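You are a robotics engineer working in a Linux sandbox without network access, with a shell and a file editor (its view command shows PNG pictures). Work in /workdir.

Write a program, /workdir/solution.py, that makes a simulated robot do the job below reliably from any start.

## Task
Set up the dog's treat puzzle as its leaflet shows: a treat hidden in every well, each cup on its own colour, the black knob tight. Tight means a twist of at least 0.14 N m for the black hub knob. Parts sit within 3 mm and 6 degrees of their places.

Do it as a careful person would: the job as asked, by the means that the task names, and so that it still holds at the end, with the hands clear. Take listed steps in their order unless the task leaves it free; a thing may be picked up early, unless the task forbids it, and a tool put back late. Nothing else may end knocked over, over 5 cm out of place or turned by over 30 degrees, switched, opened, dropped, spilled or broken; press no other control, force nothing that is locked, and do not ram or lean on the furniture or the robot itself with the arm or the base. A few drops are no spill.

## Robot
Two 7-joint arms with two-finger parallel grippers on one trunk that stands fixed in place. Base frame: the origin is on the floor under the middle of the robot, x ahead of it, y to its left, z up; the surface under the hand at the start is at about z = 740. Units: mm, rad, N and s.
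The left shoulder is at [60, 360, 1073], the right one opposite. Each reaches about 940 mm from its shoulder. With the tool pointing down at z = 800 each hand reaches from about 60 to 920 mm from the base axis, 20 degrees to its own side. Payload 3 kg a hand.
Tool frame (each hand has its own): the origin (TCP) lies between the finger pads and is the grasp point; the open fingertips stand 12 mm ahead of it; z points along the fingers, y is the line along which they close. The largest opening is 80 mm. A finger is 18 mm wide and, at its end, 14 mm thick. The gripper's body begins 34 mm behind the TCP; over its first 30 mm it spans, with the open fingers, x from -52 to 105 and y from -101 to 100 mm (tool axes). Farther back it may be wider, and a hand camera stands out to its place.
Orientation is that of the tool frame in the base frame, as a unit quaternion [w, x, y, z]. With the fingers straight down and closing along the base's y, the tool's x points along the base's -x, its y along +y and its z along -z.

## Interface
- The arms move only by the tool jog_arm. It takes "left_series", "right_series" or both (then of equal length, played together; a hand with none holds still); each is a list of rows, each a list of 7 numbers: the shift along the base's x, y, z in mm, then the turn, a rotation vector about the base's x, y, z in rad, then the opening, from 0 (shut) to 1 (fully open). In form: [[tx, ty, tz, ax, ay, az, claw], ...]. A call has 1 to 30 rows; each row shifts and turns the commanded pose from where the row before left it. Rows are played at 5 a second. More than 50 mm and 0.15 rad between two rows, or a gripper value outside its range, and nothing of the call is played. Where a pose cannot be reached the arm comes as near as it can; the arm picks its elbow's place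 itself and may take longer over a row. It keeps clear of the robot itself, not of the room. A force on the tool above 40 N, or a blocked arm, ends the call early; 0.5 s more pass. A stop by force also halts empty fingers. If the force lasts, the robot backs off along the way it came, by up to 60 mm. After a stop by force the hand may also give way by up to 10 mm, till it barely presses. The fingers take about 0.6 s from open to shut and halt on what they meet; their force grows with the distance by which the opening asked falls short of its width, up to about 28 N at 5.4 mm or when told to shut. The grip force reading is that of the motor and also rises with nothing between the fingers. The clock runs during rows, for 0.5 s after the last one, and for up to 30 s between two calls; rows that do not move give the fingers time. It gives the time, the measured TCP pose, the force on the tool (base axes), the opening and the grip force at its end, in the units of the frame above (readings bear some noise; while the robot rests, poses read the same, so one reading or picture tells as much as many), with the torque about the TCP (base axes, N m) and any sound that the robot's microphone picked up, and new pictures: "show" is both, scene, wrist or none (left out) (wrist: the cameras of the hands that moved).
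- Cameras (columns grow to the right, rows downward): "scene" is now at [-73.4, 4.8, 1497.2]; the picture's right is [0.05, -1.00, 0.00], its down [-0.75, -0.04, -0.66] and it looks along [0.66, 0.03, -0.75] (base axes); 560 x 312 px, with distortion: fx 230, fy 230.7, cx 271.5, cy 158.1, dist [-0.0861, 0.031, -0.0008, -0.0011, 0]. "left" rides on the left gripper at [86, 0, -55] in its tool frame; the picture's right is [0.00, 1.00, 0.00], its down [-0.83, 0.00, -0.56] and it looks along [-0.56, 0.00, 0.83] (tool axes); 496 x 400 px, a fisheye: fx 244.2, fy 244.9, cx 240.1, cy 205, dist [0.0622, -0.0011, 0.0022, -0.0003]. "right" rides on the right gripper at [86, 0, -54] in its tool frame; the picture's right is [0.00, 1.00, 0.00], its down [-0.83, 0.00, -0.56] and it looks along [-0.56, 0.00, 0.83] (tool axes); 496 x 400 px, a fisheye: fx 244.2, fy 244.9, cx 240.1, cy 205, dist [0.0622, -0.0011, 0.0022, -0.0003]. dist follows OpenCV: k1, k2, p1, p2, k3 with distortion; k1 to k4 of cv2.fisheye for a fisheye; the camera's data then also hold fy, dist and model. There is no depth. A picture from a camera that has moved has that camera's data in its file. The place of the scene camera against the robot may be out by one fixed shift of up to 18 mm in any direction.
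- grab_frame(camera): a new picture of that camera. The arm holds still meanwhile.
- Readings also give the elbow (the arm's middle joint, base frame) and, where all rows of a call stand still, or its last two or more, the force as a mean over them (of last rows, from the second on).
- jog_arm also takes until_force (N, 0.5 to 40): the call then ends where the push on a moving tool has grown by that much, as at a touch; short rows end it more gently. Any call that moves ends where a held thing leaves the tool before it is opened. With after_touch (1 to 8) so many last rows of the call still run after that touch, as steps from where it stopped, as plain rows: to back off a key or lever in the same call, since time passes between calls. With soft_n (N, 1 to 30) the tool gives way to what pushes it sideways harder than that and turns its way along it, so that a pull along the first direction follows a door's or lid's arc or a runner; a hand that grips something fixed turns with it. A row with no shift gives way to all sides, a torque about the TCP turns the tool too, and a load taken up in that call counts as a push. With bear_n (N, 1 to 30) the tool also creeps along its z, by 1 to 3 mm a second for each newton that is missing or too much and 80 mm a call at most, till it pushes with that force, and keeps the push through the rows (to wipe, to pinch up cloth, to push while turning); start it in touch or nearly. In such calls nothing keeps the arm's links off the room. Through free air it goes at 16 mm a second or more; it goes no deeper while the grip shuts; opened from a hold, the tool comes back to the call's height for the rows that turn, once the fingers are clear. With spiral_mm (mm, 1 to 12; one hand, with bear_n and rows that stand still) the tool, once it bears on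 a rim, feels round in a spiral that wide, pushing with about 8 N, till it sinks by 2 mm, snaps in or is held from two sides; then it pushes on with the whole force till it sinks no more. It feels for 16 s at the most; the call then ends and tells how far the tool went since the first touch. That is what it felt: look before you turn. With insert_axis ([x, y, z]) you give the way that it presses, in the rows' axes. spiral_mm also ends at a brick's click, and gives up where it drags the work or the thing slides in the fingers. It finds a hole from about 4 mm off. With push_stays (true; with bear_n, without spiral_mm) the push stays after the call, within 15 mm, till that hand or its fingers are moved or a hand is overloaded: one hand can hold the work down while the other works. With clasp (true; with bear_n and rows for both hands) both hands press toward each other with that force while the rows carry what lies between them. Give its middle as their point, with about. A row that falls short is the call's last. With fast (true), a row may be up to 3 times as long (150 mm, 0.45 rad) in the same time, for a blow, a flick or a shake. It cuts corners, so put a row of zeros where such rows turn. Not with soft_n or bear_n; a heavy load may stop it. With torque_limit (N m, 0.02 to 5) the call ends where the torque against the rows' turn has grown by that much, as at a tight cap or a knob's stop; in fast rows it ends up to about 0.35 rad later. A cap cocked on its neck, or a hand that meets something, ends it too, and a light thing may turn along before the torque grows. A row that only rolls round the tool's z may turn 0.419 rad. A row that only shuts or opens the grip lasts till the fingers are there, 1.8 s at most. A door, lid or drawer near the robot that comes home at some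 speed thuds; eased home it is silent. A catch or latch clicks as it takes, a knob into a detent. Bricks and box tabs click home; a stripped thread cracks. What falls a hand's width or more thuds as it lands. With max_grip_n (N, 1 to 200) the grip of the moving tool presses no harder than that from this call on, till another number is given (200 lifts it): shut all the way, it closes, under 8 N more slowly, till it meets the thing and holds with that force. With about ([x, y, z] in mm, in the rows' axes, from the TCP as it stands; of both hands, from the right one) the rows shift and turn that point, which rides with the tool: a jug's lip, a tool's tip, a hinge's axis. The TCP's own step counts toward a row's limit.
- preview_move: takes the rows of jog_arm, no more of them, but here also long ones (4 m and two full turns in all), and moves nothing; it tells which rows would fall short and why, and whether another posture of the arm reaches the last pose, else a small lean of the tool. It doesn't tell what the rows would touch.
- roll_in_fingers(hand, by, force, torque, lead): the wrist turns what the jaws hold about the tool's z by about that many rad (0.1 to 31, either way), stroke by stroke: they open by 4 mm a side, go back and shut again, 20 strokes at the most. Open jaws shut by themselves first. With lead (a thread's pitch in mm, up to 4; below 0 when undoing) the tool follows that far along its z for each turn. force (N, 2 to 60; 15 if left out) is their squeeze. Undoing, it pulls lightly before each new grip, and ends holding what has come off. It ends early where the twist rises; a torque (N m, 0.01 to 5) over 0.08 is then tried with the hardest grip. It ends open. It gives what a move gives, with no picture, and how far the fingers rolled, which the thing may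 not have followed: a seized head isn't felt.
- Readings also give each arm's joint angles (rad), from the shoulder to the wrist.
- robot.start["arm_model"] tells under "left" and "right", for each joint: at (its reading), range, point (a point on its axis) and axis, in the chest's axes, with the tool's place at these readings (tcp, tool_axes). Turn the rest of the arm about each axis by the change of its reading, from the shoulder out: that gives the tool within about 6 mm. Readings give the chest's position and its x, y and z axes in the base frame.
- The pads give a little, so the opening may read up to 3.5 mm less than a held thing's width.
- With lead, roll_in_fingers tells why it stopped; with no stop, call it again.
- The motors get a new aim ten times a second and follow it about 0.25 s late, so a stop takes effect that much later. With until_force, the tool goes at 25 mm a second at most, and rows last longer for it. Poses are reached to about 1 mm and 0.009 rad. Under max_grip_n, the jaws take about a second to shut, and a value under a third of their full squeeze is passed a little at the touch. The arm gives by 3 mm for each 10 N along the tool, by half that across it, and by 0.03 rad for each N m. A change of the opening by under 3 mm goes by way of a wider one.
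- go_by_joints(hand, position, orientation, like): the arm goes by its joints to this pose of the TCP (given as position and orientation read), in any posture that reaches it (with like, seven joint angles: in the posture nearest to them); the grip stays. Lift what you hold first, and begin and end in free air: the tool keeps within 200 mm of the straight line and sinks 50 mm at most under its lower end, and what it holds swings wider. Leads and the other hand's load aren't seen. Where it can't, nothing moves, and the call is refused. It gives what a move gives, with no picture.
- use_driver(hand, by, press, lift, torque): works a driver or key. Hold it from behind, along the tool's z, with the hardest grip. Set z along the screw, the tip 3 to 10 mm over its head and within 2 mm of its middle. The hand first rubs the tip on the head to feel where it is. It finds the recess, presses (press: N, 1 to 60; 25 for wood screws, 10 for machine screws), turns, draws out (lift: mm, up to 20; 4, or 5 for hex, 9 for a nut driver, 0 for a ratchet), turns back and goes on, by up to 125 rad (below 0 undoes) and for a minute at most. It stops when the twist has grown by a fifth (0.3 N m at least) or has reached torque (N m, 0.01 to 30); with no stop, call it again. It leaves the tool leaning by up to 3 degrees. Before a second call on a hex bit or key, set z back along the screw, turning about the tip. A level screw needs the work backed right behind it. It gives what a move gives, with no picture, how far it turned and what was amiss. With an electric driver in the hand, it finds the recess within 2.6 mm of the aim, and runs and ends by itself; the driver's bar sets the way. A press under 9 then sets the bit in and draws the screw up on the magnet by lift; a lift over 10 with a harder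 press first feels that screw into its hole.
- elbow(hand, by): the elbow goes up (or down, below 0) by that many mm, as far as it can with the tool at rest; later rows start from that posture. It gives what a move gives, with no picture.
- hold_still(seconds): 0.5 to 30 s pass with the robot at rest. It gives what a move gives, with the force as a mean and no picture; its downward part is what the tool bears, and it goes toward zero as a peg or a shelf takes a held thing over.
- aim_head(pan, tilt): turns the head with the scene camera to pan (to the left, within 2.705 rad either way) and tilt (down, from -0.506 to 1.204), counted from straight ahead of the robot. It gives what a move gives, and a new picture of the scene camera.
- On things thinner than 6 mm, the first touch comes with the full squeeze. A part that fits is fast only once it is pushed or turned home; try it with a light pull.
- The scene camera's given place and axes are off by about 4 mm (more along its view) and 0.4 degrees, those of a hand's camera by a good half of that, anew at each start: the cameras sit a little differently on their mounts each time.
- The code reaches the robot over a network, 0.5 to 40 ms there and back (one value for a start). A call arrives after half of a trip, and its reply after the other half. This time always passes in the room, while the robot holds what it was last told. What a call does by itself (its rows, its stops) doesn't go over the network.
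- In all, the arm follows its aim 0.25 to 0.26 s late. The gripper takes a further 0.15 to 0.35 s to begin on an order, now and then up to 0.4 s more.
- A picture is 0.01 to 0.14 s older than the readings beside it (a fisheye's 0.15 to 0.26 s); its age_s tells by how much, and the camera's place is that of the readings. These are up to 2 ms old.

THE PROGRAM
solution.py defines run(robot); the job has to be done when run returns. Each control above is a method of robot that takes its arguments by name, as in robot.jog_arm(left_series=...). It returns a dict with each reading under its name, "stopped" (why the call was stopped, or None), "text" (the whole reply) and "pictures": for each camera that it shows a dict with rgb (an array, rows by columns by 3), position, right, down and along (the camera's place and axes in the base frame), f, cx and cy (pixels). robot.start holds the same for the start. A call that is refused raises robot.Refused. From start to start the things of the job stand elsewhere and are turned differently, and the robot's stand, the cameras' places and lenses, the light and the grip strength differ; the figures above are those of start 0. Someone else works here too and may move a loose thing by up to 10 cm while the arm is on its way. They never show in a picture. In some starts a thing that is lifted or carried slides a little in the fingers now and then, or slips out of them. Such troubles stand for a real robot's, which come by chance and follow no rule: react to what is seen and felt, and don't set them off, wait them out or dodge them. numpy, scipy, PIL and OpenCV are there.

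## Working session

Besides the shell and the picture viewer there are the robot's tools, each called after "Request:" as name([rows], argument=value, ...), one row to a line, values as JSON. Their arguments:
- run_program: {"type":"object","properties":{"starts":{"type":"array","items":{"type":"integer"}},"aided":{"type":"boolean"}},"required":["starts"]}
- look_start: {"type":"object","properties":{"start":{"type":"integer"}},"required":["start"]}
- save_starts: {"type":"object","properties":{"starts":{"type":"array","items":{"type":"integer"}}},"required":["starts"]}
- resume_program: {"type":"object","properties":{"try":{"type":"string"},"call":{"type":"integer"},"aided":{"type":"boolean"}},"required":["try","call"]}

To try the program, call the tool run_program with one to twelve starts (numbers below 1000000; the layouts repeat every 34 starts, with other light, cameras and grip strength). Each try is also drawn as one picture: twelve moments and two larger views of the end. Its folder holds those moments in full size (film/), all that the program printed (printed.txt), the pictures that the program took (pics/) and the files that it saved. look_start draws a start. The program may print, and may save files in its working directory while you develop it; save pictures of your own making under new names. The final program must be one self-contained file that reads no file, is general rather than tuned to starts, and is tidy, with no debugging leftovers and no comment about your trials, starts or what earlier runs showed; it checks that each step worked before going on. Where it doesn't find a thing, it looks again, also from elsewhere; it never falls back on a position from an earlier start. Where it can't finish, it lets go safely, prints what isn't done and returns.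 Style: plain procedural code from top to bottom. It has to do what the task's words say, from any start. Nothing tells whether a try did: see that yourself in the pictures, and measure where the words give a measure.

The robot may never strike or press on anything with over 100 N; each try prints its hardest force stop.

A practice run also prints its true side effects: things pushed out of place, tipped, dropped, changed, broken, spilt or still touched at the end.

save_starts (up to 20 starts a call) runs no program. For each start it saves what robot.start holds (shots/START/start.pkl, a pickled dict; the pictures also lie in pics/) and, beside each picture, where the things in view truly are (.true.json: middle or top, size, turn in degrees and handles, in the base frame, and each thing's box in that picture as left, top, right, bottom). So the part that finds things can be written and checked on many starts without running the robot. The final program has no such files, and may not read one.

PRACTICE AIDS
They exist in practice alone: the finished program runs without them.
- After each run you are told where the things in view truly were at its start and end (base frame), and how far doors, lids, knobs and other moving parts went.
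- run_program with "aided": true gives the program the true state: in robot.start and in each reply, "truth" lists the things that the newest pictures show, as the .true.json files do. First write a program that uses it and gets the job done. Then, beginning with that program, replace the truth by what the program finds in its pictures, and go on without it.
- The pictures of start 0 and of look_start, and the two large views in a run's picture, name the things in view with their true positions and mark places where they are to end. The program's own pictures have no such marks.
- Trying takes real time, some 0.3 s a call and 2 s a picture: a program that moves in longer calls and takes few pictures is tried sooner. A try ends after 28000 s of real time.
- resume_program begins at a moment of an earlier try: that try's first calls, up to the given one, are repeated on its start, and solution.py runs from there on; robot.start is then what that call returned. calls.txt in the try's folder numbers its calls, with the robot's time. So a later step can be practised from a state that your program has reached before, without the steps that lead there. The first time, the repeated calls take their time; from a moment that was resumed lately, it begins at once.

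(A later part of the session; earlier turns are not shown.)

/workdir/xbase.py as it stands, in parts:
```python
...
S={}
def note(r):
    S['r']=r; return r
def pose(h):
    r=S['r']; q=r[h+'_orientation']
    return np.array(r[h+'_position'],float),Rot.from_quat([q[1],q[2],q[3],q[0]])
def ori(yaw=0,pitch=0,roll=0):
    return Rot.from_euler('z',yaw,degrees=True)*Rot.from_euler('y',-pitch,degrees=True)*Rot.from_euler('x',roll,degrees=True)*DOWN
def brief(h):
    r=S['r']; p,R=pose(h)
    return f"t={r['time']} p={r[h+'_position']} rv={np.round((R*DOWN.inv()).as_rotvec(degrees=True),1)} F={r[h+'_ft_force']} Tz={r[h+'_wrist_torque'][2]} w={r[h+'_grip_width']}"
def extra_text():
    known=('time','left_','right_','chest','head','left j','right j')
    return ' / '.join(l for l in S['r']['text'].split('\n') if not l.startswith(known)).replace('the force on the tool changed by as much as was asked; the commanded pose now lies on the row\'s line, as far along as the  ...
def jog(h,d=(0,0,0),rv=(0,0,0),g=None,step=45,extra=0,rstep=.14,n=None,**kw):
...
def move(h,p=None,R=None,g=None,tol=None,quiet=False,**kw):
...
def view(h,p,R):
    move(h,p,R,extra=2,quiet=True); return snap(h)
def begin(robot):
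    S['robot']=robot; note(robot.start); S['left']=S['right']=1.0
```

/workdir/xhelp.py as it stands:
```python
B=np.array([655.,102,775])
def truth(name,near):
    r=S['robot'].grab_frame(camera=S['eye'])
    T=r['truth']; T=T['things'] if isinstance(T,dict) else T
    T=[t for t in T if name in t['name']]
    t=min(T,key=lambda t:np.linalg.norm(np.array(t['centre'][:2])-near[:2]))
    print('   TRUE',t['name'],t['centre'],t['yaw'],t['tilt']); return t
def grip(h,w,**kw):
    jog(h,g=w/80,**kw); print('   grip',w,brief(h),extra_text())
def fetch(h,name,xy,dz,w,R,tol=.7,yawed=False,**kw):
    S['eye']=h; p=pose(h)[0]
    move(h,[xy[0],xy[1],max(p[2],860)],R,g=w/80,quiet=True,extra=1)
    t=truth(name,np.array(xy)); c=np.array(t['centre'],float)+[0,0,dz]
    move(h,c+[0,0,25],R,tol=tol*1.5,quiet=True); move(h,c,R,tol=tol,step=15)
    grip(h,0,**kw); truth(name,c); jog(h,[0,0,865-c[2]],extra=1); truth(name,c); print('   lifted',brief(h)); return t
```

```bash
cd /workdir; cut -c1-330 runs/008*/printed.txt | grep -v lifted | head -62
```

```text
   TRUE orange sliding cover [585.0, 397.0, 764.0] -90.0 0
l -> [585. 397. 775.] [1.3, 1.3, 0.6] t=151.1 p=[584.5, 396.7, 774.9] rv=[0.  0.2 0.2] F=[-0.5, -0.2, 0.2] Tz=0.01 w=40.1 
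   grip 0 t=152.5 p=[584.5, 396.7, 774.9] rv=[ 0.   0.2 -0.3] F=[0.5, 0.2, 0.5] Tz=-0.02 w=17.4 
   TRUE orange sliding cover [585.0, 397.0, 764.0] -90.0 0
   TRUE orange sliding cover [585.0, 398.0, 854.0] -90.0 0
l -> [610. 197. 812.] [2.3, 1.8, 1.2, 0.9, 1.0, 0.5] t=160.4 p=[609.8, 196.9, 812.5] rv=[-0.2  0.   0. ] F=[0.8, 0.8, 0.3] Tz=0.0 w=0.1 
   TRUE orange sliding cover [593.0, 341.0, 764.0] -90.0 0
   down t=162.6 p=[609.6, 197.3, 795.6] rv=[-0.2  0.   0. ] F=[-0.3, -0.5, 0.8] Tz=0.01 w=0.1 
   ease t=163.3 p=[609.3, 197.3, 797.3] rv=[-0.2  0.   0. ] F=[-0.4, -0.7, 0.7] Tz=0.03 w=0.1 
   slide t=165.0 p=[635.8, 197.4, 797.7] rv=[-0.2  0.   0.1] F=[-0.1, 0.2, 0.0] Tz=0.02 w=0.1 
   slide t=166.8 p=[660.8, 198.1, 796.2] rv=[-0.2  0.   0. ] F=[0.5, -0.7, 0.1] Tz=0.0 w=0.1 
   slide t=168.5 p=[687.3, 198.2, 796.0] rv=[-0.2  0.   0. ] F=[0.3, -0.2, 0.6] Tz=-0.03 w=0.1 
   slide t=170.2 p=[712.5, 197.7, 796.7] rv=[-0.2  0.   0.1] F=[0.6, -0.1, 0.0] Tz=0.02 w=0.1 
   TRUE orange sliding cover [593.0, 341.0, 764.0] -90.0 0
   grip 30 t=175.8 p=[712.6, 197.3, 796.9] rv=[-0.3  0.   0. ] F=[-0.2, -0.5, 1.1] Tz=0.02 w=1.4 
   TRUE orange sliding cover [593.0, 341.0, 764.0] -90.0 0
   TRUE orange sliding cover [384.0, 255.0, 755.0] 160.0 0
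l -> [384. 255. 766.] [0.4] t=183.2 p=[384.1, 255.0, 766.4] rv=[  -0.3   -0.3 -109.9] F=[-0.1, -0.5, 0.2] Tz=-0.01 w=39.5 
   grip 0 t=184.3 p=[383.5, 255.3, 766.4] rv=[  -0.3   -0.3 -109.9] F=[0.0, -0.8, 0.2] Tz=0.03 w=17.4 
   TRUE orange sliding cover [383.0, 255.0, 755.0] 161.0 0
   TRUE orange sliding cover [385.0, 256.0, 849.0] 160.0 0
l -> [610.    8.5 812. ] [2.0, 1.2, 0.9, 0.5] t=192.3 p=[610.0, 9.0, 811.9] rv=[0.1 0.1 0.1] F=[-0.1, 1.0, -0.7] Tz=0.0 w=16.9 
   TRUE orange sliding cover [610.0, 9.0, 795.0] -90.0 0
   down t=193.8 p=[609.5, 9.0, 807.6] rv=[0.1 0.1 0.1] F=[0.7, 0.3, 0.8] Tz=0.0 w=16.9 stopped in row 4 (left hand): TOUCH
   ease t=194.5 p=[609.6, 9.2, 808.4] rv=[0.1 0.1 0.1] F=[-0.1, -0.2, -0.4] Tz=0.01 w=16.9 
   slide t=196.2 p=[634.6, 8.5, 806.6] rv=[-0.3 -0.3  0.1] F=[-0.9, 0.1, -0.2] Tz=0.04 w=16.9 
   slide t=198.0 p=[661.9, 8.5, 808.0] rv=[-0.3 -0.3  0.1] F=[0.0, 0.0, -0.3] Tz=0.01 w=16.9 
   slide t=199.7 p=[686.5, 8.5, 808.5] rv=[-0.3 -0.3  0.1] F=[0.2, 0.2, -0.8] Tz=0.03 w=16.9 
   slide t=201.4 p=[712.6, 9.4, 808.1] rv=[-0.3 -0.3  0.1] F=[0.0, -0.1, 0.3] Tz=-0.01 w=16.9 
   TRUE orange sliding cover [713.0, 9.0, 789.0] -90.0 0
   grip 30 t=202.6 p=[712.5, 9.3, 808.2] rv=[-0.3 -0.3  0.1] F=[0.0, 0.8, -0.1] Tz=-0.01 w=30.5 
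   TRUE orange sliding cover [713.0, 9.0, 764.0] -90.0 0
   TRUE white locking peg [498.0, -183.0, 771.0] -158.0 0
r -> [ 498. -183.  785.] [2.5, 1.1, 0.6] t=214.2 p=[497.7, -182.6, 785.4] rv=[-0.1  0.1 90. ] F=[-0.1, 0.0, 0.8] Tz=0.01 w=35.7 
   grip 0 t=215.3 p=[497.8, -183.4, 785.1] rv=[-0.1  0.1 90. ] F=[-0.7, -0.6, 0.3] Tz=-0.01 w=21.9 
   TRUE white locking peg [498.0, -183.0, 771.0] -158.0 0
   TRUE white locking peg [498.0, -182.0, 849.0] -158.0 0
r -> [669.5   7.  811. ] [2.6, 1.3, 0.1] t=221.9 p=[669.5, 6.9, 811.0] rv=[0.2 0.  0.1] F=[0.2, 0.0, -0.4] Tz=0.02 w=21.9 
   TRUE white locking peg [670.0, 7.0, 797.0] 113.0 1
   down t=224.9 p=[667.7, 5.9, 787.1] rv=[0.2 0.  0.1] F=[1.4, 0.2, -0.1] Tz=-0.03 w=21.9 
   push t=226.6 p=[669.0, 6.4, 785.2] rv=[ 0.2 -0.2  0. ] F=[-0.7, -1.1, 6.8] Tz=0.03 w=21.9 
   grip 34 t=228.5 p=[668.9, 6.4, 785.3] rv=[0.2 0.  0.1] F=[0.4, 0.4, 0.5] Tz=0.02 w=33.7 
   TRUE white locking peg [669.0, 7.0, 771.0] 113.0 0
   TRUE white locking peg [484.0, -139.0, 771.0] 2.0 0
r -> [ 484. -139.  785.] [1.7, 0.7] t=235.0 p=[483.7, -138.7, 784.5] rv=[-0.1 -0.1  0.2] F=[1.2, 0.4, 0.2] Tz=0.01 w=35.8 
   grip 0 t=236.1 p=[484.1, -139.5, 784.6] rv=[ 0.3 -0.1  0.2] F=[-0.4, 0.3, 0.0] Tz=0.01 w=22.0 
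   TRUE white locking peg [484.0, -139.0, 771.0] 2.0 0
   TRUE white locking peg [484.0, -138.0, 851.0] 2.0 0
r -> [500.  50. 790.] [16.2, 15.3, 14.4, 8.5, 8.4, 8.4, 8.5, 8.1] t=246.2 p=[503.0, 50.1, 797.5] rv=[ 0.6 -1.3  0.1] F=[1.3, -4.3, 23.5] Tz=-0.03 w=21.6 stops so far: 3, the hardest at 46 N
   set t=247.2 p=[502.6, 50.0, 797.5] rv=[ 0.6 -1.3  0.2] F=[-0.8, -0.4, 2.4] Tz=0.02 w=21.6 stops so far: 3, the hardest at 46 N / stopped in row 2 (right hand): TOUCH
   grip 40 t=248.1 p=[503.6, 50.0, 797.9] rv=[ 0.6 -1.3  0.2] F=[0.7, -0.1, 2.1] Tz=-0.01 w=39.7 stops so far: 3, the hardest at 46 N
   TRUE white locking peg [414.0, 8.0, 751.0] 78.0 87
   TRUE white locking peg [414.0, 8.0, 751.0] 78.0 87
l -> [414.   8. 765.] [4.4, 3.9, 4.2, 4.0, 4.0, 4.1, 4.1, 4.1] t=263.3 p=[414.9, 6.5, 768.5] rv=[-0.7 -0.2 -0.1] F=[-1.9, -2.4, 20.5] Tz=-0.09 w=36.5 stops so far: 4, the hardest at 46 N
   grip 0 t=264.2 p=[415.0, 4.6, 774.0] rv=[-0.8  0.  -0.3] F=[-2.3, 0.4, 14.2] Tz=0.02 w=0.3 stops so far: 5, the hardest at 46 N / stopped in row 1 (left hand): the force on the tool passed its limit at 40 N (the readings are from after the stop); the commanded pose is now the measured one
   TRUE white locking peg [412.0, 4.0, 751.0] 89.0 87
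   TRUE white locking peg [412.0, 4.0, 751.0] 89.0 87
l -> [667. 197. 811.] [1.3, 1.0, 1.0, 0.8, 1.2, 0.8, 0.9, 0.8] t=274.6 p=[667.8, 196.7, 810.8] rv=[-0.1  0.3  0.1] F=[-0.4, -0.5, 0.2] Tz=-0.01 w=0.3 stops so far: 5, the hardest at 46 N
   TRUE white locking peg [669.0, 7.0, 771.0] 113.0 0
   down t=277.6 p=[668.6, 196.3, 788.2] rv=[0.  0.1 0.1] F=[0.4, 1.0, 4.4] Tz=0.04 w=0.3 stops so far: 5, the hardest at 46 N
   push t=279.4 p=[668.6, 196.7, 788.2] rv=[0.  0.3 0.1] F=[0.2, -0.2, -0.2] Tz=-0.03 w=0.3 stops so far: 5, the hardest at 46 N / stopped in row 6 (left hand): TOUCH
   grip 34 t=280.6 p=[668.1, 194.4, 789.1] rv=[-0.1  0.1  0. ] F=[2.1, -3.8, 1.2] Tz=-0.03 w=33.4 stops so far: 5, the hardest at 46 N
```

```bash
cd /workdir; cat > x6.py <<'E'
def P(tag,h): print('  ',tag,brief(h),extra_text())
def held(h): return S['r'][h+'_grip_width']>5
def bring(h,name,xy,dz,w,Rf,p,R):
    for k in range(3):
        S['eye']=h
        move(h,[xy[0],xy[1],870],ori(),g=w/80,quiet=True,extra=1); t=truth(name,np.array(xy)); xy=t['centre'][:2]
        t=fetch(h,name,xy,dz,w,Rf(t))
        move(h,[p[0],p[1],865],R,quiet=True); move(h,p,R,tol=.6)
        if held(h):
            t=truth(name,p); return np.array(t['centre'])-pose(h)[0]
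        print('LOST'); xy=(np.array(xy)*2+p[:2])/3
    raise SystemExit
def runA(robot):
    move('right',[450,-300,1000],quiet=True)
    h='left'
    bring(h,'wheel',[710,352],10,44,lambda t:ori(t['yaw']+45),B+[0,0,57],ori(-45))
    jog(h,[0,0,-42],step=2,until_force=5); P('down',h)
    grip(h,40); jog(h,[0,0,70],extra=1); truth('wheel',B)
    move('left',[450,350,1000],ori(),quiet=True)
    h='right'
    o=bring(h,'knob',[416,-25],7,46,lambda t:ori(0),B+[0,0,58],ori(60)); print(o)
    jog(h,[0,0,-25],step=1.5,until_force=4); P('down',h); truth('knob',B)
    for k in range(3):
        jog(h,rv=[0,0,-.8],n=4,bear_n=5,torque_limit=.1); P('turn',h)
    truth('knob',B)
    for k in range(3):
        r=note(robot.roll_in_fingers(hand=h,by=9,force=20,torque=.2,lead=1.5)); P('roll',h); truth('knob',B); truth('wheel',B)
        if k==0: print({k:v for k,v in r.items() if not k.startswith(('left','text','pic','truth'))})
    S[h]=.55; jog(h,[0,0,60],extra=1); truth('knob',B)
    o=bring(h,'yellow',[720,-178],14,62,lambda t:ori(90),B+[-70,-34,44],ori(90))
    jog(h,[0,0,-18],step=2,until_force=5); P('down',h); grip(h,56); jog(h,[0,0,60],extra=1); truth('yellow',B)
    view(h,[690,102,920],ori())
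def runB(robot):
    h='right'
    move('left',[450,400,1000],quiet=True)
    for R in (ori(0,-60),ori(0,-75),ori(0,40),ori(0,0,35)):
        move(h,[400,-200,860],R,quiet=True); z=800 if R.apply([1,0,0])[2]>0 else 830
        move(h,[400,-200,z],R,quiet=True); jog(h,[0,0,745-z],step=5,until_force=3); P('touch',h); jog(h,[0,0,60])
    move('right',[450,-300,1000],ori(),quiet=True)
    h='left'
    o=bring(h,'cover',[585,397],11,40,lambda t:ori((t['yaw']+90+90)%180-90),B+[-45,95+1.5,38],ori(0))
    jog(h,[0,0,-16],step=2,until_force=3); P('down',h)
    jog(h,[0,0,.6]); P('ease',h)
    for k in range(2):
        r=jog(h,[52,0,0],step=5,until_force=3); P('slide',h)
        if r['stopped']: break
    truth('cover',B+[50,95,0]); grip(h,30); jog(h,[0,0,70],extra=1); truth('cover',B+[50,95,0]); truth('base',B)
    move('left',[450,350,1000],ori(),quiet=True)
    h='right'
    o=bring(h,'peg',[484,-139],14,36,lambda t:ori(0),B+[12+2,-95,40],ori(0))
    jog(h,[0,0,-24],step=2,until_force=4); P('down',h)
    if pose(h)[0][2]>B[2]+26:
        jog(h,extra=3,bear_n=6,spiral_mm=4); P('spiral',h)
    grip(h,34); jog(h,[0,0,70],extra=1); truth('peg',B); truth('base',B)
def run(robot):
    begin(robot)
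    (runA if robot.start['left_position'][0]>500 else runB)(robot)
E
cat xbase.py xhelp.py x6.py > solution.py
```

```text
(no output)
```

Request:
run_program(starts=[0,34], aided=true)

```text
start 0: the program ran to its end; ended at 200 s after 85 calls; force stops 0; side effects: none; picture: runs/009_start0/film.png
truly, at the start (base frame, mm): liver treat middle [369.0, 18.0, 748.0], turned 26.0 degrees; liver treat middle [504.0, -88.0, 757.0], turned -47.0 degrees; liver treat middle [446.0, 48.0, 751.0], turned -89.0 degrees; liver treat middle [404.0, 114.0, 748.0], turned -31.0 degrees; liver treat middle [477.0, 184.0, 757.0], turned -15.0 degrees; liver treat middle [475.0, 318.0, 757.0], turned -25.0 degrees; liver treat middle [478.0, 94.0, 757.0], turned 144.0 degrees; red hiding cup middle [808.0, -280.0, 762.0], turned 22.0 degrees; yellow hiding cup middle [720.0, -178.0, 766.0], turned -90.0 degrees; green hiding cup middle [880.0, -207.0, 757.0], turned -149.0 degrees; orange sliding cover middle [384.0, 255.0, 755.0], turned 160.0 degrees; white locking peg middle [498.0, -183.0, 771.0], turned -158.0 degrees; orange sliding cover middle [585.0, 397.0, 764.0], turned -90.0 degrees; white locking peg middle [484.0, -139.0, 771.0], turned 2.0 degrees; purple spinner wheel middle [710.0, 352.0, 759.0], turned -90.0 degrees; black hub knob middle [416.0, -25.0, 749.0], turned 2.0 degrees
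truly, at the end (base frame, mm): liver treat middle [369.0, 18.0, 748.0], turned 26.0 degrees; liver treat middle [504.0, -88.0, 757.0], turned -47.0 degrees; liver treat middle [446.0, 48.0, 751.0], turned -89.0 degrees; liver treat middle [404.0, 114.0, 748.0], turned -31.0 degrees; liver treat middle [477.0, 184.0, 757.0], turned -15.0 degrees; liver treat middle [475.0, 318.0, 757.0], turned -25.0 degrees; liver treat middle [478.0, 94.0, 757.0], turned 144.0 degrees; red hiding cup middle [808.0, -280.0, 762.0], turned 22.0 degrees; yellow hiding cup middle [584.0, 68.0, 793.0], turned -89.0 degrees; green hiding cup middle [880.0, -207.0, 757.0], turned -149.0 degrees; orange sliding cover middle [384.0, 255.0, 755.0], turned 160.0 degrees; white locking peg middle [498.0, -183.0, 771.0], turned -158.0 degrees; orange sliding cover middle [585.0, 397.0, 764.0], turned -90.0 degrees; white locking peg middle [484.0, -139.0, 771.0], turned 2.0 degrees; purple spinner wheel middle [656.0, 101.0, 786.0], turned -89.0 degrees; black hub knob middle [655.0, 102.0, 808.0], turned -173.0 degrees
9, 821.0] rv=[ -0.1   0.  -77.7] F=[-6.3, -6.1, 7.7] Tz=-0.04 w=29.0 
   TRUE black hub knob [655.0, 102.0, 813.0] -75.0 0
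   roll t=92.6 p=[655.5, 101.9, 818.9] rv=[ -0.7  -0.1 -54. ] F=[0.7, 0.1, 0.4] Tz=0.0 w=45.5 fingers rolled: 9.006 / strokes: 4
   TRUE black hub knob [655.0, 102.0, 811.0] 130.0 0
   TRUE purple spinner wheel [656.0, 101.0, 786.0] -89.0 0
{'stopped': None, 'time': 92.6, 'right_position': [655.5, 101.9, 818.9], 'right_orientation': [0.001, 0.454, 0.891, -0.006], 'right_ft_force': [0.7, 0.1, 0.4], 'right_mean force': [-0.28, -0.02, 0.1], 'right_wrist_torque': [0.01, -0.03, 0.0], 'right_grip_width': 45.5, 'right_finger_force': 0.0, 'right_joint angles': [0.726, 0.974, -0.094, 1.22, 0.087, 0.962, 1.564], 'right_elbow': [294.6, -162.7, 1183.7], 'chest position': [-0.1, -0.0, 1072.9], 'chest axes': [[1.0, 0.0, 0.0], [0.0, 1.0, 0.0], [0.0, 0.0, 1.0]], 'head pan, tilt': [0.052, 0.853], 'fingers rolled': 9.006, 'strokes': 4}
   roll t=135.4 p=[655.8, 101.8, 816.9] rv=[ -0.8   0.3 -29.8] F=[0.1, -0.6, -0.3] Tz=0.01 w=45.4 fingers rolled: 9.006 / strokes: 4
   TRUE black hub knob [655.0, 102.0, 809.0] -23.0 0
   TRUE purple spinner wheel [656.0, 101.0, 786.0] -89.0 0
   roll t=175.7 p=[655.0, 101.7, 815.7] rv=[-1.1  0.6 -5.8] F=[0.7, -0.4, 0.1] Tz=-0.01 w=45.6 fingers rolled: 9.006 / strokes: 4
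   TRUE black hub knob [655.0, 102.0, 808.0] -173.0 0
   TRUE purple spinner wheel [656.0, 101.0, 786.0] -89.0 0
   TRUE black hub knob [655.0, 102.0, 808.0] -173.0 0
   TRUE yellow hiding cup [720.0, -178.0, 766.0] -90.0 0
   TRUE yellow hiding cup [720.0, -178.0, 766.0] -90.0 0
r -> [ 720. -178.  780.] [0.6] t=184.8 p=[720.2, -178.2, 780.5] rv=[-0.1 -0.1 89.6] F=[0.1, 0.4, -0.2] Tz=0.03 w=61.7 
   grip 0 t=186.5 p=[720.1, -178.2, 780.3] rv=[-0.1 -0.1 89.6] F=[-0.1, -0.6, -0.7] Tz=0.0 w=40.2 
   TRUE yellow hiding cup [720.0, -178.0, 766.0] -90.0 0
   TRUE yellow hiding cup [720.0, -179.0, 851.0] -90.0 0
   lifted t=187.7 p=[720.5, -178.8, 865.1] rv=[-0.1 -0.1 89.6] F=[0.2, -0.1, -0.5] Tz=0.03 w=39.8
r -> [585.  68. 819.] [2.1, 1.5, 0.6] t=192.1 p=[584.6, 67.6, 818.9] rv=[ 0.1 -0.3 90.2] F=[0.2, 0.8, 0.7] Tz=0.01 w=39.8 
   TRUE yellow hiding cup [585.0, 68.0, 805.0] -89.0 0
   down t=194.5 p=[584.4, 67.8, 807.4] rv=[ 0.1 -0.3 90.2] F=[0.2, 0.4, 0.2] Tz=-0.03 w=39.8 stopped in row 9 (right hand): TOUCH
   grip 56 t=195.6 p=[584.3, 67.8, 807.4] rv=[ 0.1 -0.3 90.3] F=[-0.3, -0.3, 1.0] Tz=0.01 w=55.9 
   TRUE yellow hiding cup [584.0, 68.0, 793.0] -89.0 0

start 34: the program crashed; ended at 51 s after 47 calls; force stops 0; side effects: none; picture: runs/009_start34/film.png
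truly, at the start (base frame, mm): liver treat middle [369.0, 18.0, 748.0], turned 26.0 degrees; liver treat middle [504.0, -88.0, 757.0], turned -47.0 degrees; liver treat middle [446.0, 48.0, 751.0], turned -89.0 degrees; liver treat middle [404.0, 114.0, 748.0], turned -31.0 degrees; liver treat middle [477.0, 184.0, 757.0], turned -15.0 degrees; liver treat middle [475.0, 318.0, 757.0], turned -25.0 degrees; liver treat middle [478.0, 94.0, 757.0], turned 144.0 degrees; red hiding cup middle [808.0, -280.0, 762.0], turned 22.0 degrees; yellow hiding cup middle [720.0, -178.0, 766.0], turned -90.0 degrees; green hiding cup middle [880.0, -207.0, 757.0], turned -149.0 degrees; orange sliding cover middle [384.0, 255.0, 755.0], turned 160.0 degrees; white locking peg middle [498.0, -183.0, 771.0], turned -158.0 degrees; orange sliding cover middle [585.0, 397.0, 764.0], turned -90.0 degrees; white locking peg middle [484.0, -139.0, 771.0], turned 2.0 degrees; purple spinner wheel middle [710.0, 352.0, 759.0], turned -90.0 degrees; black hub knob middle [416.0, -25.0, 749.0], turned 2.0 degrees
truly, at the end (base frame, mm): liver treat middle [369.0, 18.0, 748.0], turned 26.0 degrees; liver treat middle [504.0, -88.0, 757.0], turned -47.0 degrees; liver treat middle [446.0, 48.0, 751.0], turned -89.0 degrees; liver treat middle [404.0, 114.0, 748.0], turned -31.0 degrees; liver treat middle [477.0, 184.0, 757.0], turned -15.0 degrees; liver treat middle [475.0, 318.0, 757.0], turned -25.0 degrees; liver treat middle [478.0, 94.0, 757.0], turned 144.0 degrees; red hiding cup middle [808.0, -280.0, 762.0], turned 22.0 degrees; yellow hiding cup middle [720.0, -178.0, 766.0], turned -90.0 degrees; green hiding cup middle [880.0, -207.0, 757.0], turned -149.0 degrees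; orange sliding cover middle [384.0, 255.0, 755.0], turned 160.0 degrees; white locking peg middle [531.0, -174.0, 760.0], turned -97.0 degrees; orange sliding cover middle [619.0, 198.0, 795.0], turned -90.0 degrees; white locking peg middle [484.0, -139.0, 771.0], turned 2.0 degrees; purple spinner wheel middle [710.0, 352.0, 759.0], turned -90.0 degrees; black hub knob middle [416.0, -25.0, 749.0], turned 2.0 degrees
 790.7] rv=[-0.4 75.   0. ] F=[0.4, 0.2, 0.1] Tz=-0.04 w=79.9 stopped in row 3 (right hand): TOUCH
   touch t=19.6 p=[400.0, -198.8, 763.2] rv=[ -0.1 -39.5   0. ] F=[-0.2, 0.4, 0.5] Tz=-0.02 w=79.9 stopped in row 15 (right hand): TOUCH
   touch t=26.1 p=[400.6, -200.6, 781.0] rv=[34.9 -0.1  0.1] F=[-0.4, -0.8, 2.2] Tz=0.02 w=79.9 stopped in row 12 (right hand): TOUCH
   TRUE orange sliding cover [585.0, 397.0, 764.0] -90.0 0
   TRUE orange sliding cover [585.0, 397.0, 764.0] -90.0 0
l -> [585. 397. 775.] [0.5] t=33.1 p=[584.9, 397.4, 774.8] rv=[0. 0. 0.] F=[-0.1, 0.7, 0.4] Tz=0.01 w=40.3 
   grip 0 t=34.5 p=[584.8, 397.4, 774.8] rv=[0. 0. 0.] F=[0.2, -0.2, 0.0] Tz=0.02 w=17.6 
   TRUE orange sliding cover [585.0, 397.0, 764.0] -90.0 0
   TRUE orange sliding cover [584.0, 397.0, 857.0] -90.0 0
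   lifted t=35.6 p=[583.8, 396.8, 867.7] rv=[0. 0. 0.] F=[-0.3, -0.1, -0.9] Tz=0.03 w=17.6
l -> [610.  198.5 813. ] [1.5, 2.4, 0.9, 0.9, 0.7, 1.0, 1.1, 0.7] t=45.6 p=[610.7, 197.9, 813.0] rv=[0. 0. 0.] F=[-0.4, 1.3, 0.4] Tz=0.0 w=17.6 
   TRUE orange sliding cover [611.0, 198.0, 802.0] -90.0 0
   down t=47.0 p=[610.8, 197.8, 808.9] rv=[0. 0. 0.] F=[-0.1, 0.7, 0.3] Tz=0.01 w=17.6 stopped in row 4 (left hand): TOUCH
   ease t=47.7 p=[610.4, 199.2, 809.0] rv=[0. 0. 0.] F=[0.6, 0.6, 0.0] Tz=0.0 w=17.6 
   slide t=49.0 p=[617.8, 198.5, 809.3] rv=[0. 0. 0.] F=[0.4, -0.6, -0.4] Tz=-0.01 w=17.6 stopped in row 4 (left hand): TOUCH
   TRUE orange sliding cover [618.0, 199.0, 798.0] -90.0 0
   grip 30 t=50.1 p=[617.8, 198.5, 809.1] rv=[0.  0.  0.5] F=[0.8, -0.6, -0.6] Tz=0.0 w=30.4 
   TRUE orange sliding cover [619.0, 198.0, 795.0] -90.0 10
Traceback (most recent call last):
  File "solution.py", line 116, in run
    (runA if robot.start['left_position'][0]>500 else runB)(robot)
    ~~~~~~~~~~~~~~~~~~~~~~~~~~~~~~~~~~~~~~~~~~~~~~~~~~~~~~~^^^^^^^
  File "solution.py", line 106, in runB
    truth('cover',B+[50,95,0]); grip(h,30); jog(h,[0,0,70],extra=1); truth('cover',B+[50,95,0]); truth('base',B)
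                                                                                                 ~~~~~^^^^^^^^^^
  File "solution.py", line 50, in truth
    t=min(T,key=lambda t:np.linalg.norm(np.array(t['centre'][:2])-near[:2]))
ValueError: min() iterable argument is empty
```

```bash
cd /workdir; ls -ld --time-style=full-iso runs/009*/film.png runs/010*/film.png; for r in 009 010; do cut -c1-520 runs/$r*/printed.txt | grep -v -e lifted -e "grip 0"| head -50; done
```

```text
-rw-r--r-- 1 agent agent 1689016 1970-01-01 00:00:00.000000000 +0000 runs/009_start0/film.png
-rw-r--r-- 1 agent agent 1473409 1970-01-01 00:00:00.000000000 +0000 runs/009_start34/film.png
   TRUE purple spinner wheel [710.0, 352.0, 759.0] -90.0 0
   TRUE purple spinner wheel [710.0, 352.0, 759.0] -90.0 0
l -> [710. 352. 769.] [1.2, 0.5] t=8.3 p=[710.4, 352.2, 769.3] rv=[  0.   -0.1 -45.2] F=[-0.2, 0.6, 0.1] Tz=0.02 w=43.7 
   TRUE purple spinner wheel [711.0, 352.0, 759.0] -90.0 0
   TRUE purple spinner wheel [711.0, 352.0, 854.0] -90.0 0
l -> [655. 102. 832.] [0.9, 0.8, 0.7, 0.6] t=16.2 p=[654.9, 101.6, 831.6] rv=[  0.2   0.1 -45. ] F=[-0.1, 0.2, -1.1] Tz=0.0 w=26.4 
   TRUE purple spinner wheel [655.0, 102.0, 821.0] -90.0 0
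   down t=20.8 p=[655.8, 102.0, 796.1] rv=[  0.1   0.  -45. ] F=[-0.4, -0.4, 0.0] Tz=-0.02 w=26.4 stopped in row 20 (left hand): TOUCH
   grip 40 t=22.0 p=[655.8, 102.0, 796.1] rv=[  0.    0.  -44.7] F=[1.0, 0.2, 0.5] Tz=-0.01 w=40.3 
   TRUE purple spinner wheel [655.0, 101.0, 786.0] -89.0 0
   TRUE black hub knob [416.0, -25.0, 749.0] 2.0 0
   TRUE black hub knob [416.0, -25.0, 749.0] 2.0 0
r -> [416. -25. 756.] [0.9, 1.3, 0.3] t=33.0 p=[416.1, -25.1, 755.7] rv=[0. 0. 0.] F=[0.2, -0.2, 0.1] Tz=0.02 w=46.3 
   TRUE black hub knob [416.0, -25.0, 749.0] 2.0 0
   TRUE black hub knob [414.0, -25.0, 857.0] 2.0 0
r -> [655. 102. 833.] [1.8, 0.6, 0.8, 0.7, 1.2, 1.2, 0.8, 0.7] t=44.9 p=[655.4, 101.9, 832.4] rv=[ 0.1 -0.1 59.7] F=[0.2, -0.1, 0.4] Tz=-0.01 w=29.0 
   TRUE black hub knob [655.0, 102.0, 824.0] 62.0 0
[-0.4  0.1 -8.4]
   down t=47.4 p=[655.6, 102.4, 821.6] rv=[ 0.1 -0.2 59.7] F=[0.6, 0.3, -0.4] Tz=-0.01 w=29.0 stopped in row 10 (right hand): TOUCH
   TRUE black hub knob [655.0, 102.0, 813.0] 62.0 0
   turn t=48.8 p=[655.9, 102.0, 821.5] rv=[-0.1  0.1 13.9] F=[-2.3, -3.2, 4.1] Tz=0.04 w=29.0 
   turn t=50.1 p=[655.7, 101.2, 821.1] rv=[ -0.1  -0.1 -31.9] F=[-2.0, -3.2, 4.5] Tz=0.01 w=29.0 
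   turn t=51.5 p=[655.3, 100.9, 821.0] rv=[ -0.1   0.  -77.7] F=[-6.3, -6.1, 7.7] Tz=-0.04 w=29.0 
   TRUE black hub knob [655.0, 102.0, 813.0] -75.0 0
   roll t=92.6 p=[655.5, 101.9, 818.9] rv=[ -0.7  -0.1 -54. ] F=[0.7, 0.1, 0.4] Tz=0.0 w=45.5 fingers rolled: 9.006 / strokes: 4
   TRUE black hub knob [655.0, 102.0, 811.0] 130.0 0
   TRUE purple spinner wheel [656.0, 101.0, 786.0] -89.0 0
{'stopped': None, 'time': 92.6, 'right_position': [655.5, 101.9, 818.9], 'right_orientation': [0.001, 0.454, 0.891, -0.006], 'right_ft_force': [0.7, 0.1, 0.4], 'right_mean force': [-0.28, -0.02, 0.1], 'right_wrist_torque': [0.01, -0.03, 0.0], 'right_grip_width': 45.5, 'right_finger_force': 0.0, 'right_joint angles': [0.726, 0.974, -0.094, 1.22, 0.087, 0.962, 1.564], 'right_elbow': [294.6, -162.7, 1183.7], 'chest position': [-0.1, -0.0, 1072.9], 'chest axes': [[1.0, 0.0, 0.0], [0.0, 1.0, 0.0], [0.0, 0.0, 1.0]], 'hea
   roll t=135.4 p=[655.8, 101.8, 816.9] rv=[ -0.8   0.3 -29.8] F=[0.1, -0.6, -0.3] Tz=0.01 w=45.4 fingers rolled: 9.006 / strokes: 4
   TRUE black hub knob [655.0, 102.0, 809.0] -23.0 0
   TRUE purple spinner wheel [656.0, 101.0, 786.0] -89.0 0
   roll t=175.7 p=[655.0, 101.7, 815.7] rv=[-1.1  0.6 -5.8] F=[0.7, -0.4, 0.1] Tz=-0.01 w=45.6 fingers rolled: 9.006 / strokes: 4
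   TRUE black hub knob [655.0, 102.0, 808.0] -173.0 0
   TRUE purple spinner wheel [656.0, 101.0, 786.0] -89.0 0
   TRUE black hub knob [655.0, 102.0, 808.0] -173.0 0
   TRUE yellow hiding cup [720.0, -178.0, 766.0] -90.0 0
   TRUE yellow hiding cup [720.0, -178.0, 766.0] -90.0 0
r -> [ 720. -178.  780.] [0.6] t=184.8 p=[720.2, -178.2, 780.5] rv=[-0.1 -0.1 89.6] F=[0.1, 0.4, -0.2] Tz=0.03 w=61.7 
   TRUE yellow hiding cup [720.0, -178.0, 766.0] -90.0 0
   TRUE yellow hiding cup [720.0, -179.0, 851.0] -90.0 0
r -> [585.  68. 819.] [2.1, 1.5, 0.6] t=192.1 p=[584.6, 67.6, 818.9] rv=[ 0.1 -0.3 90.2] F=[0.2, 0.8, 0.7] Tz=0.01 w=39.8 
   TRUE yellow hiding cup [585.0, 68.0, 805.0] -89.0 0
   down t=194.5 p=[584.4, 67.8, 807.4] rv=[ 0.1 -0.3 90.2] F=[0.2, 0.4, 0.2] Tz=-0.03 w=39.8 stopped in row 9 (right hand): TOUCH
   grip 56 t=195.6 p=[584.3, 67.8, 807.4] rv=[ 0.1 -0.3 90.3] F=[-0.3, -0.3, 1.0] Tz=0.01 w=55.9 
   TRUE yellow hiding cup [584.0, 68.0, 793.0] -89.0 0
   touch t=5.5 p=[400.4, -197.9, 799.3] rv=[ 0.  59.5  0.1] F=[0.0, 0.1, 0.2] Tz=0.01 w=79.9 stopped in row 2 (right hand): TOUCH
   touch t=9.5 p=[399.8, -199.3, 790.7] rv=[-0.4 75.   0. ] F=[0.4, 0.2, 0.1] Tz=-0.04 w=79.9 stopped in row 3 (right hand): TOUCH
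   touch t=19.6 p=[400.0, -198.8, 763.2] rv=[ -0.1 -39.5   0. ] F=[-0.2, 0.4, 0.5] Tz=-0.02 w=79.9 stopped in row 15 (right hand): TOUCH
   touch t=26.1 p=[400.6, -200.6, 781.0] rv=[34.9 -0.1  0.1] F=[-0.4, -0.8, 2.2] Tz=0.02 w=79.9 stopped in row 12 (right hand): TOUCH
   TRUE orange sliding cover [585.0, 397.0, 764.0] -90.0 0ls: cannot access 'runs/010*/film.png': No such file or directory
cut: 'runs/010*/printed.txt': No such file or directory
```

```bash
cd /workdir; python3 -c "
import cv2,numpy as np
ids=[1,2,5,7,9,11,13,14,15,19,22,26,27,30,32,33]
a=[]
for i in ids:
    im=cv2.imread(f'shots/{i}/pics/000_right.png')[::-1,::-1][70:].copy(); cv2.putText(im,str(i),(5,325),0,.8,(0,0,255),2); a.append(im)
cv2.imwrite('view/a.png',np.vstack([np.hstack(a[i:i+4]) for i in range(0,16,4)]))
"
```

```text
(no output)
```

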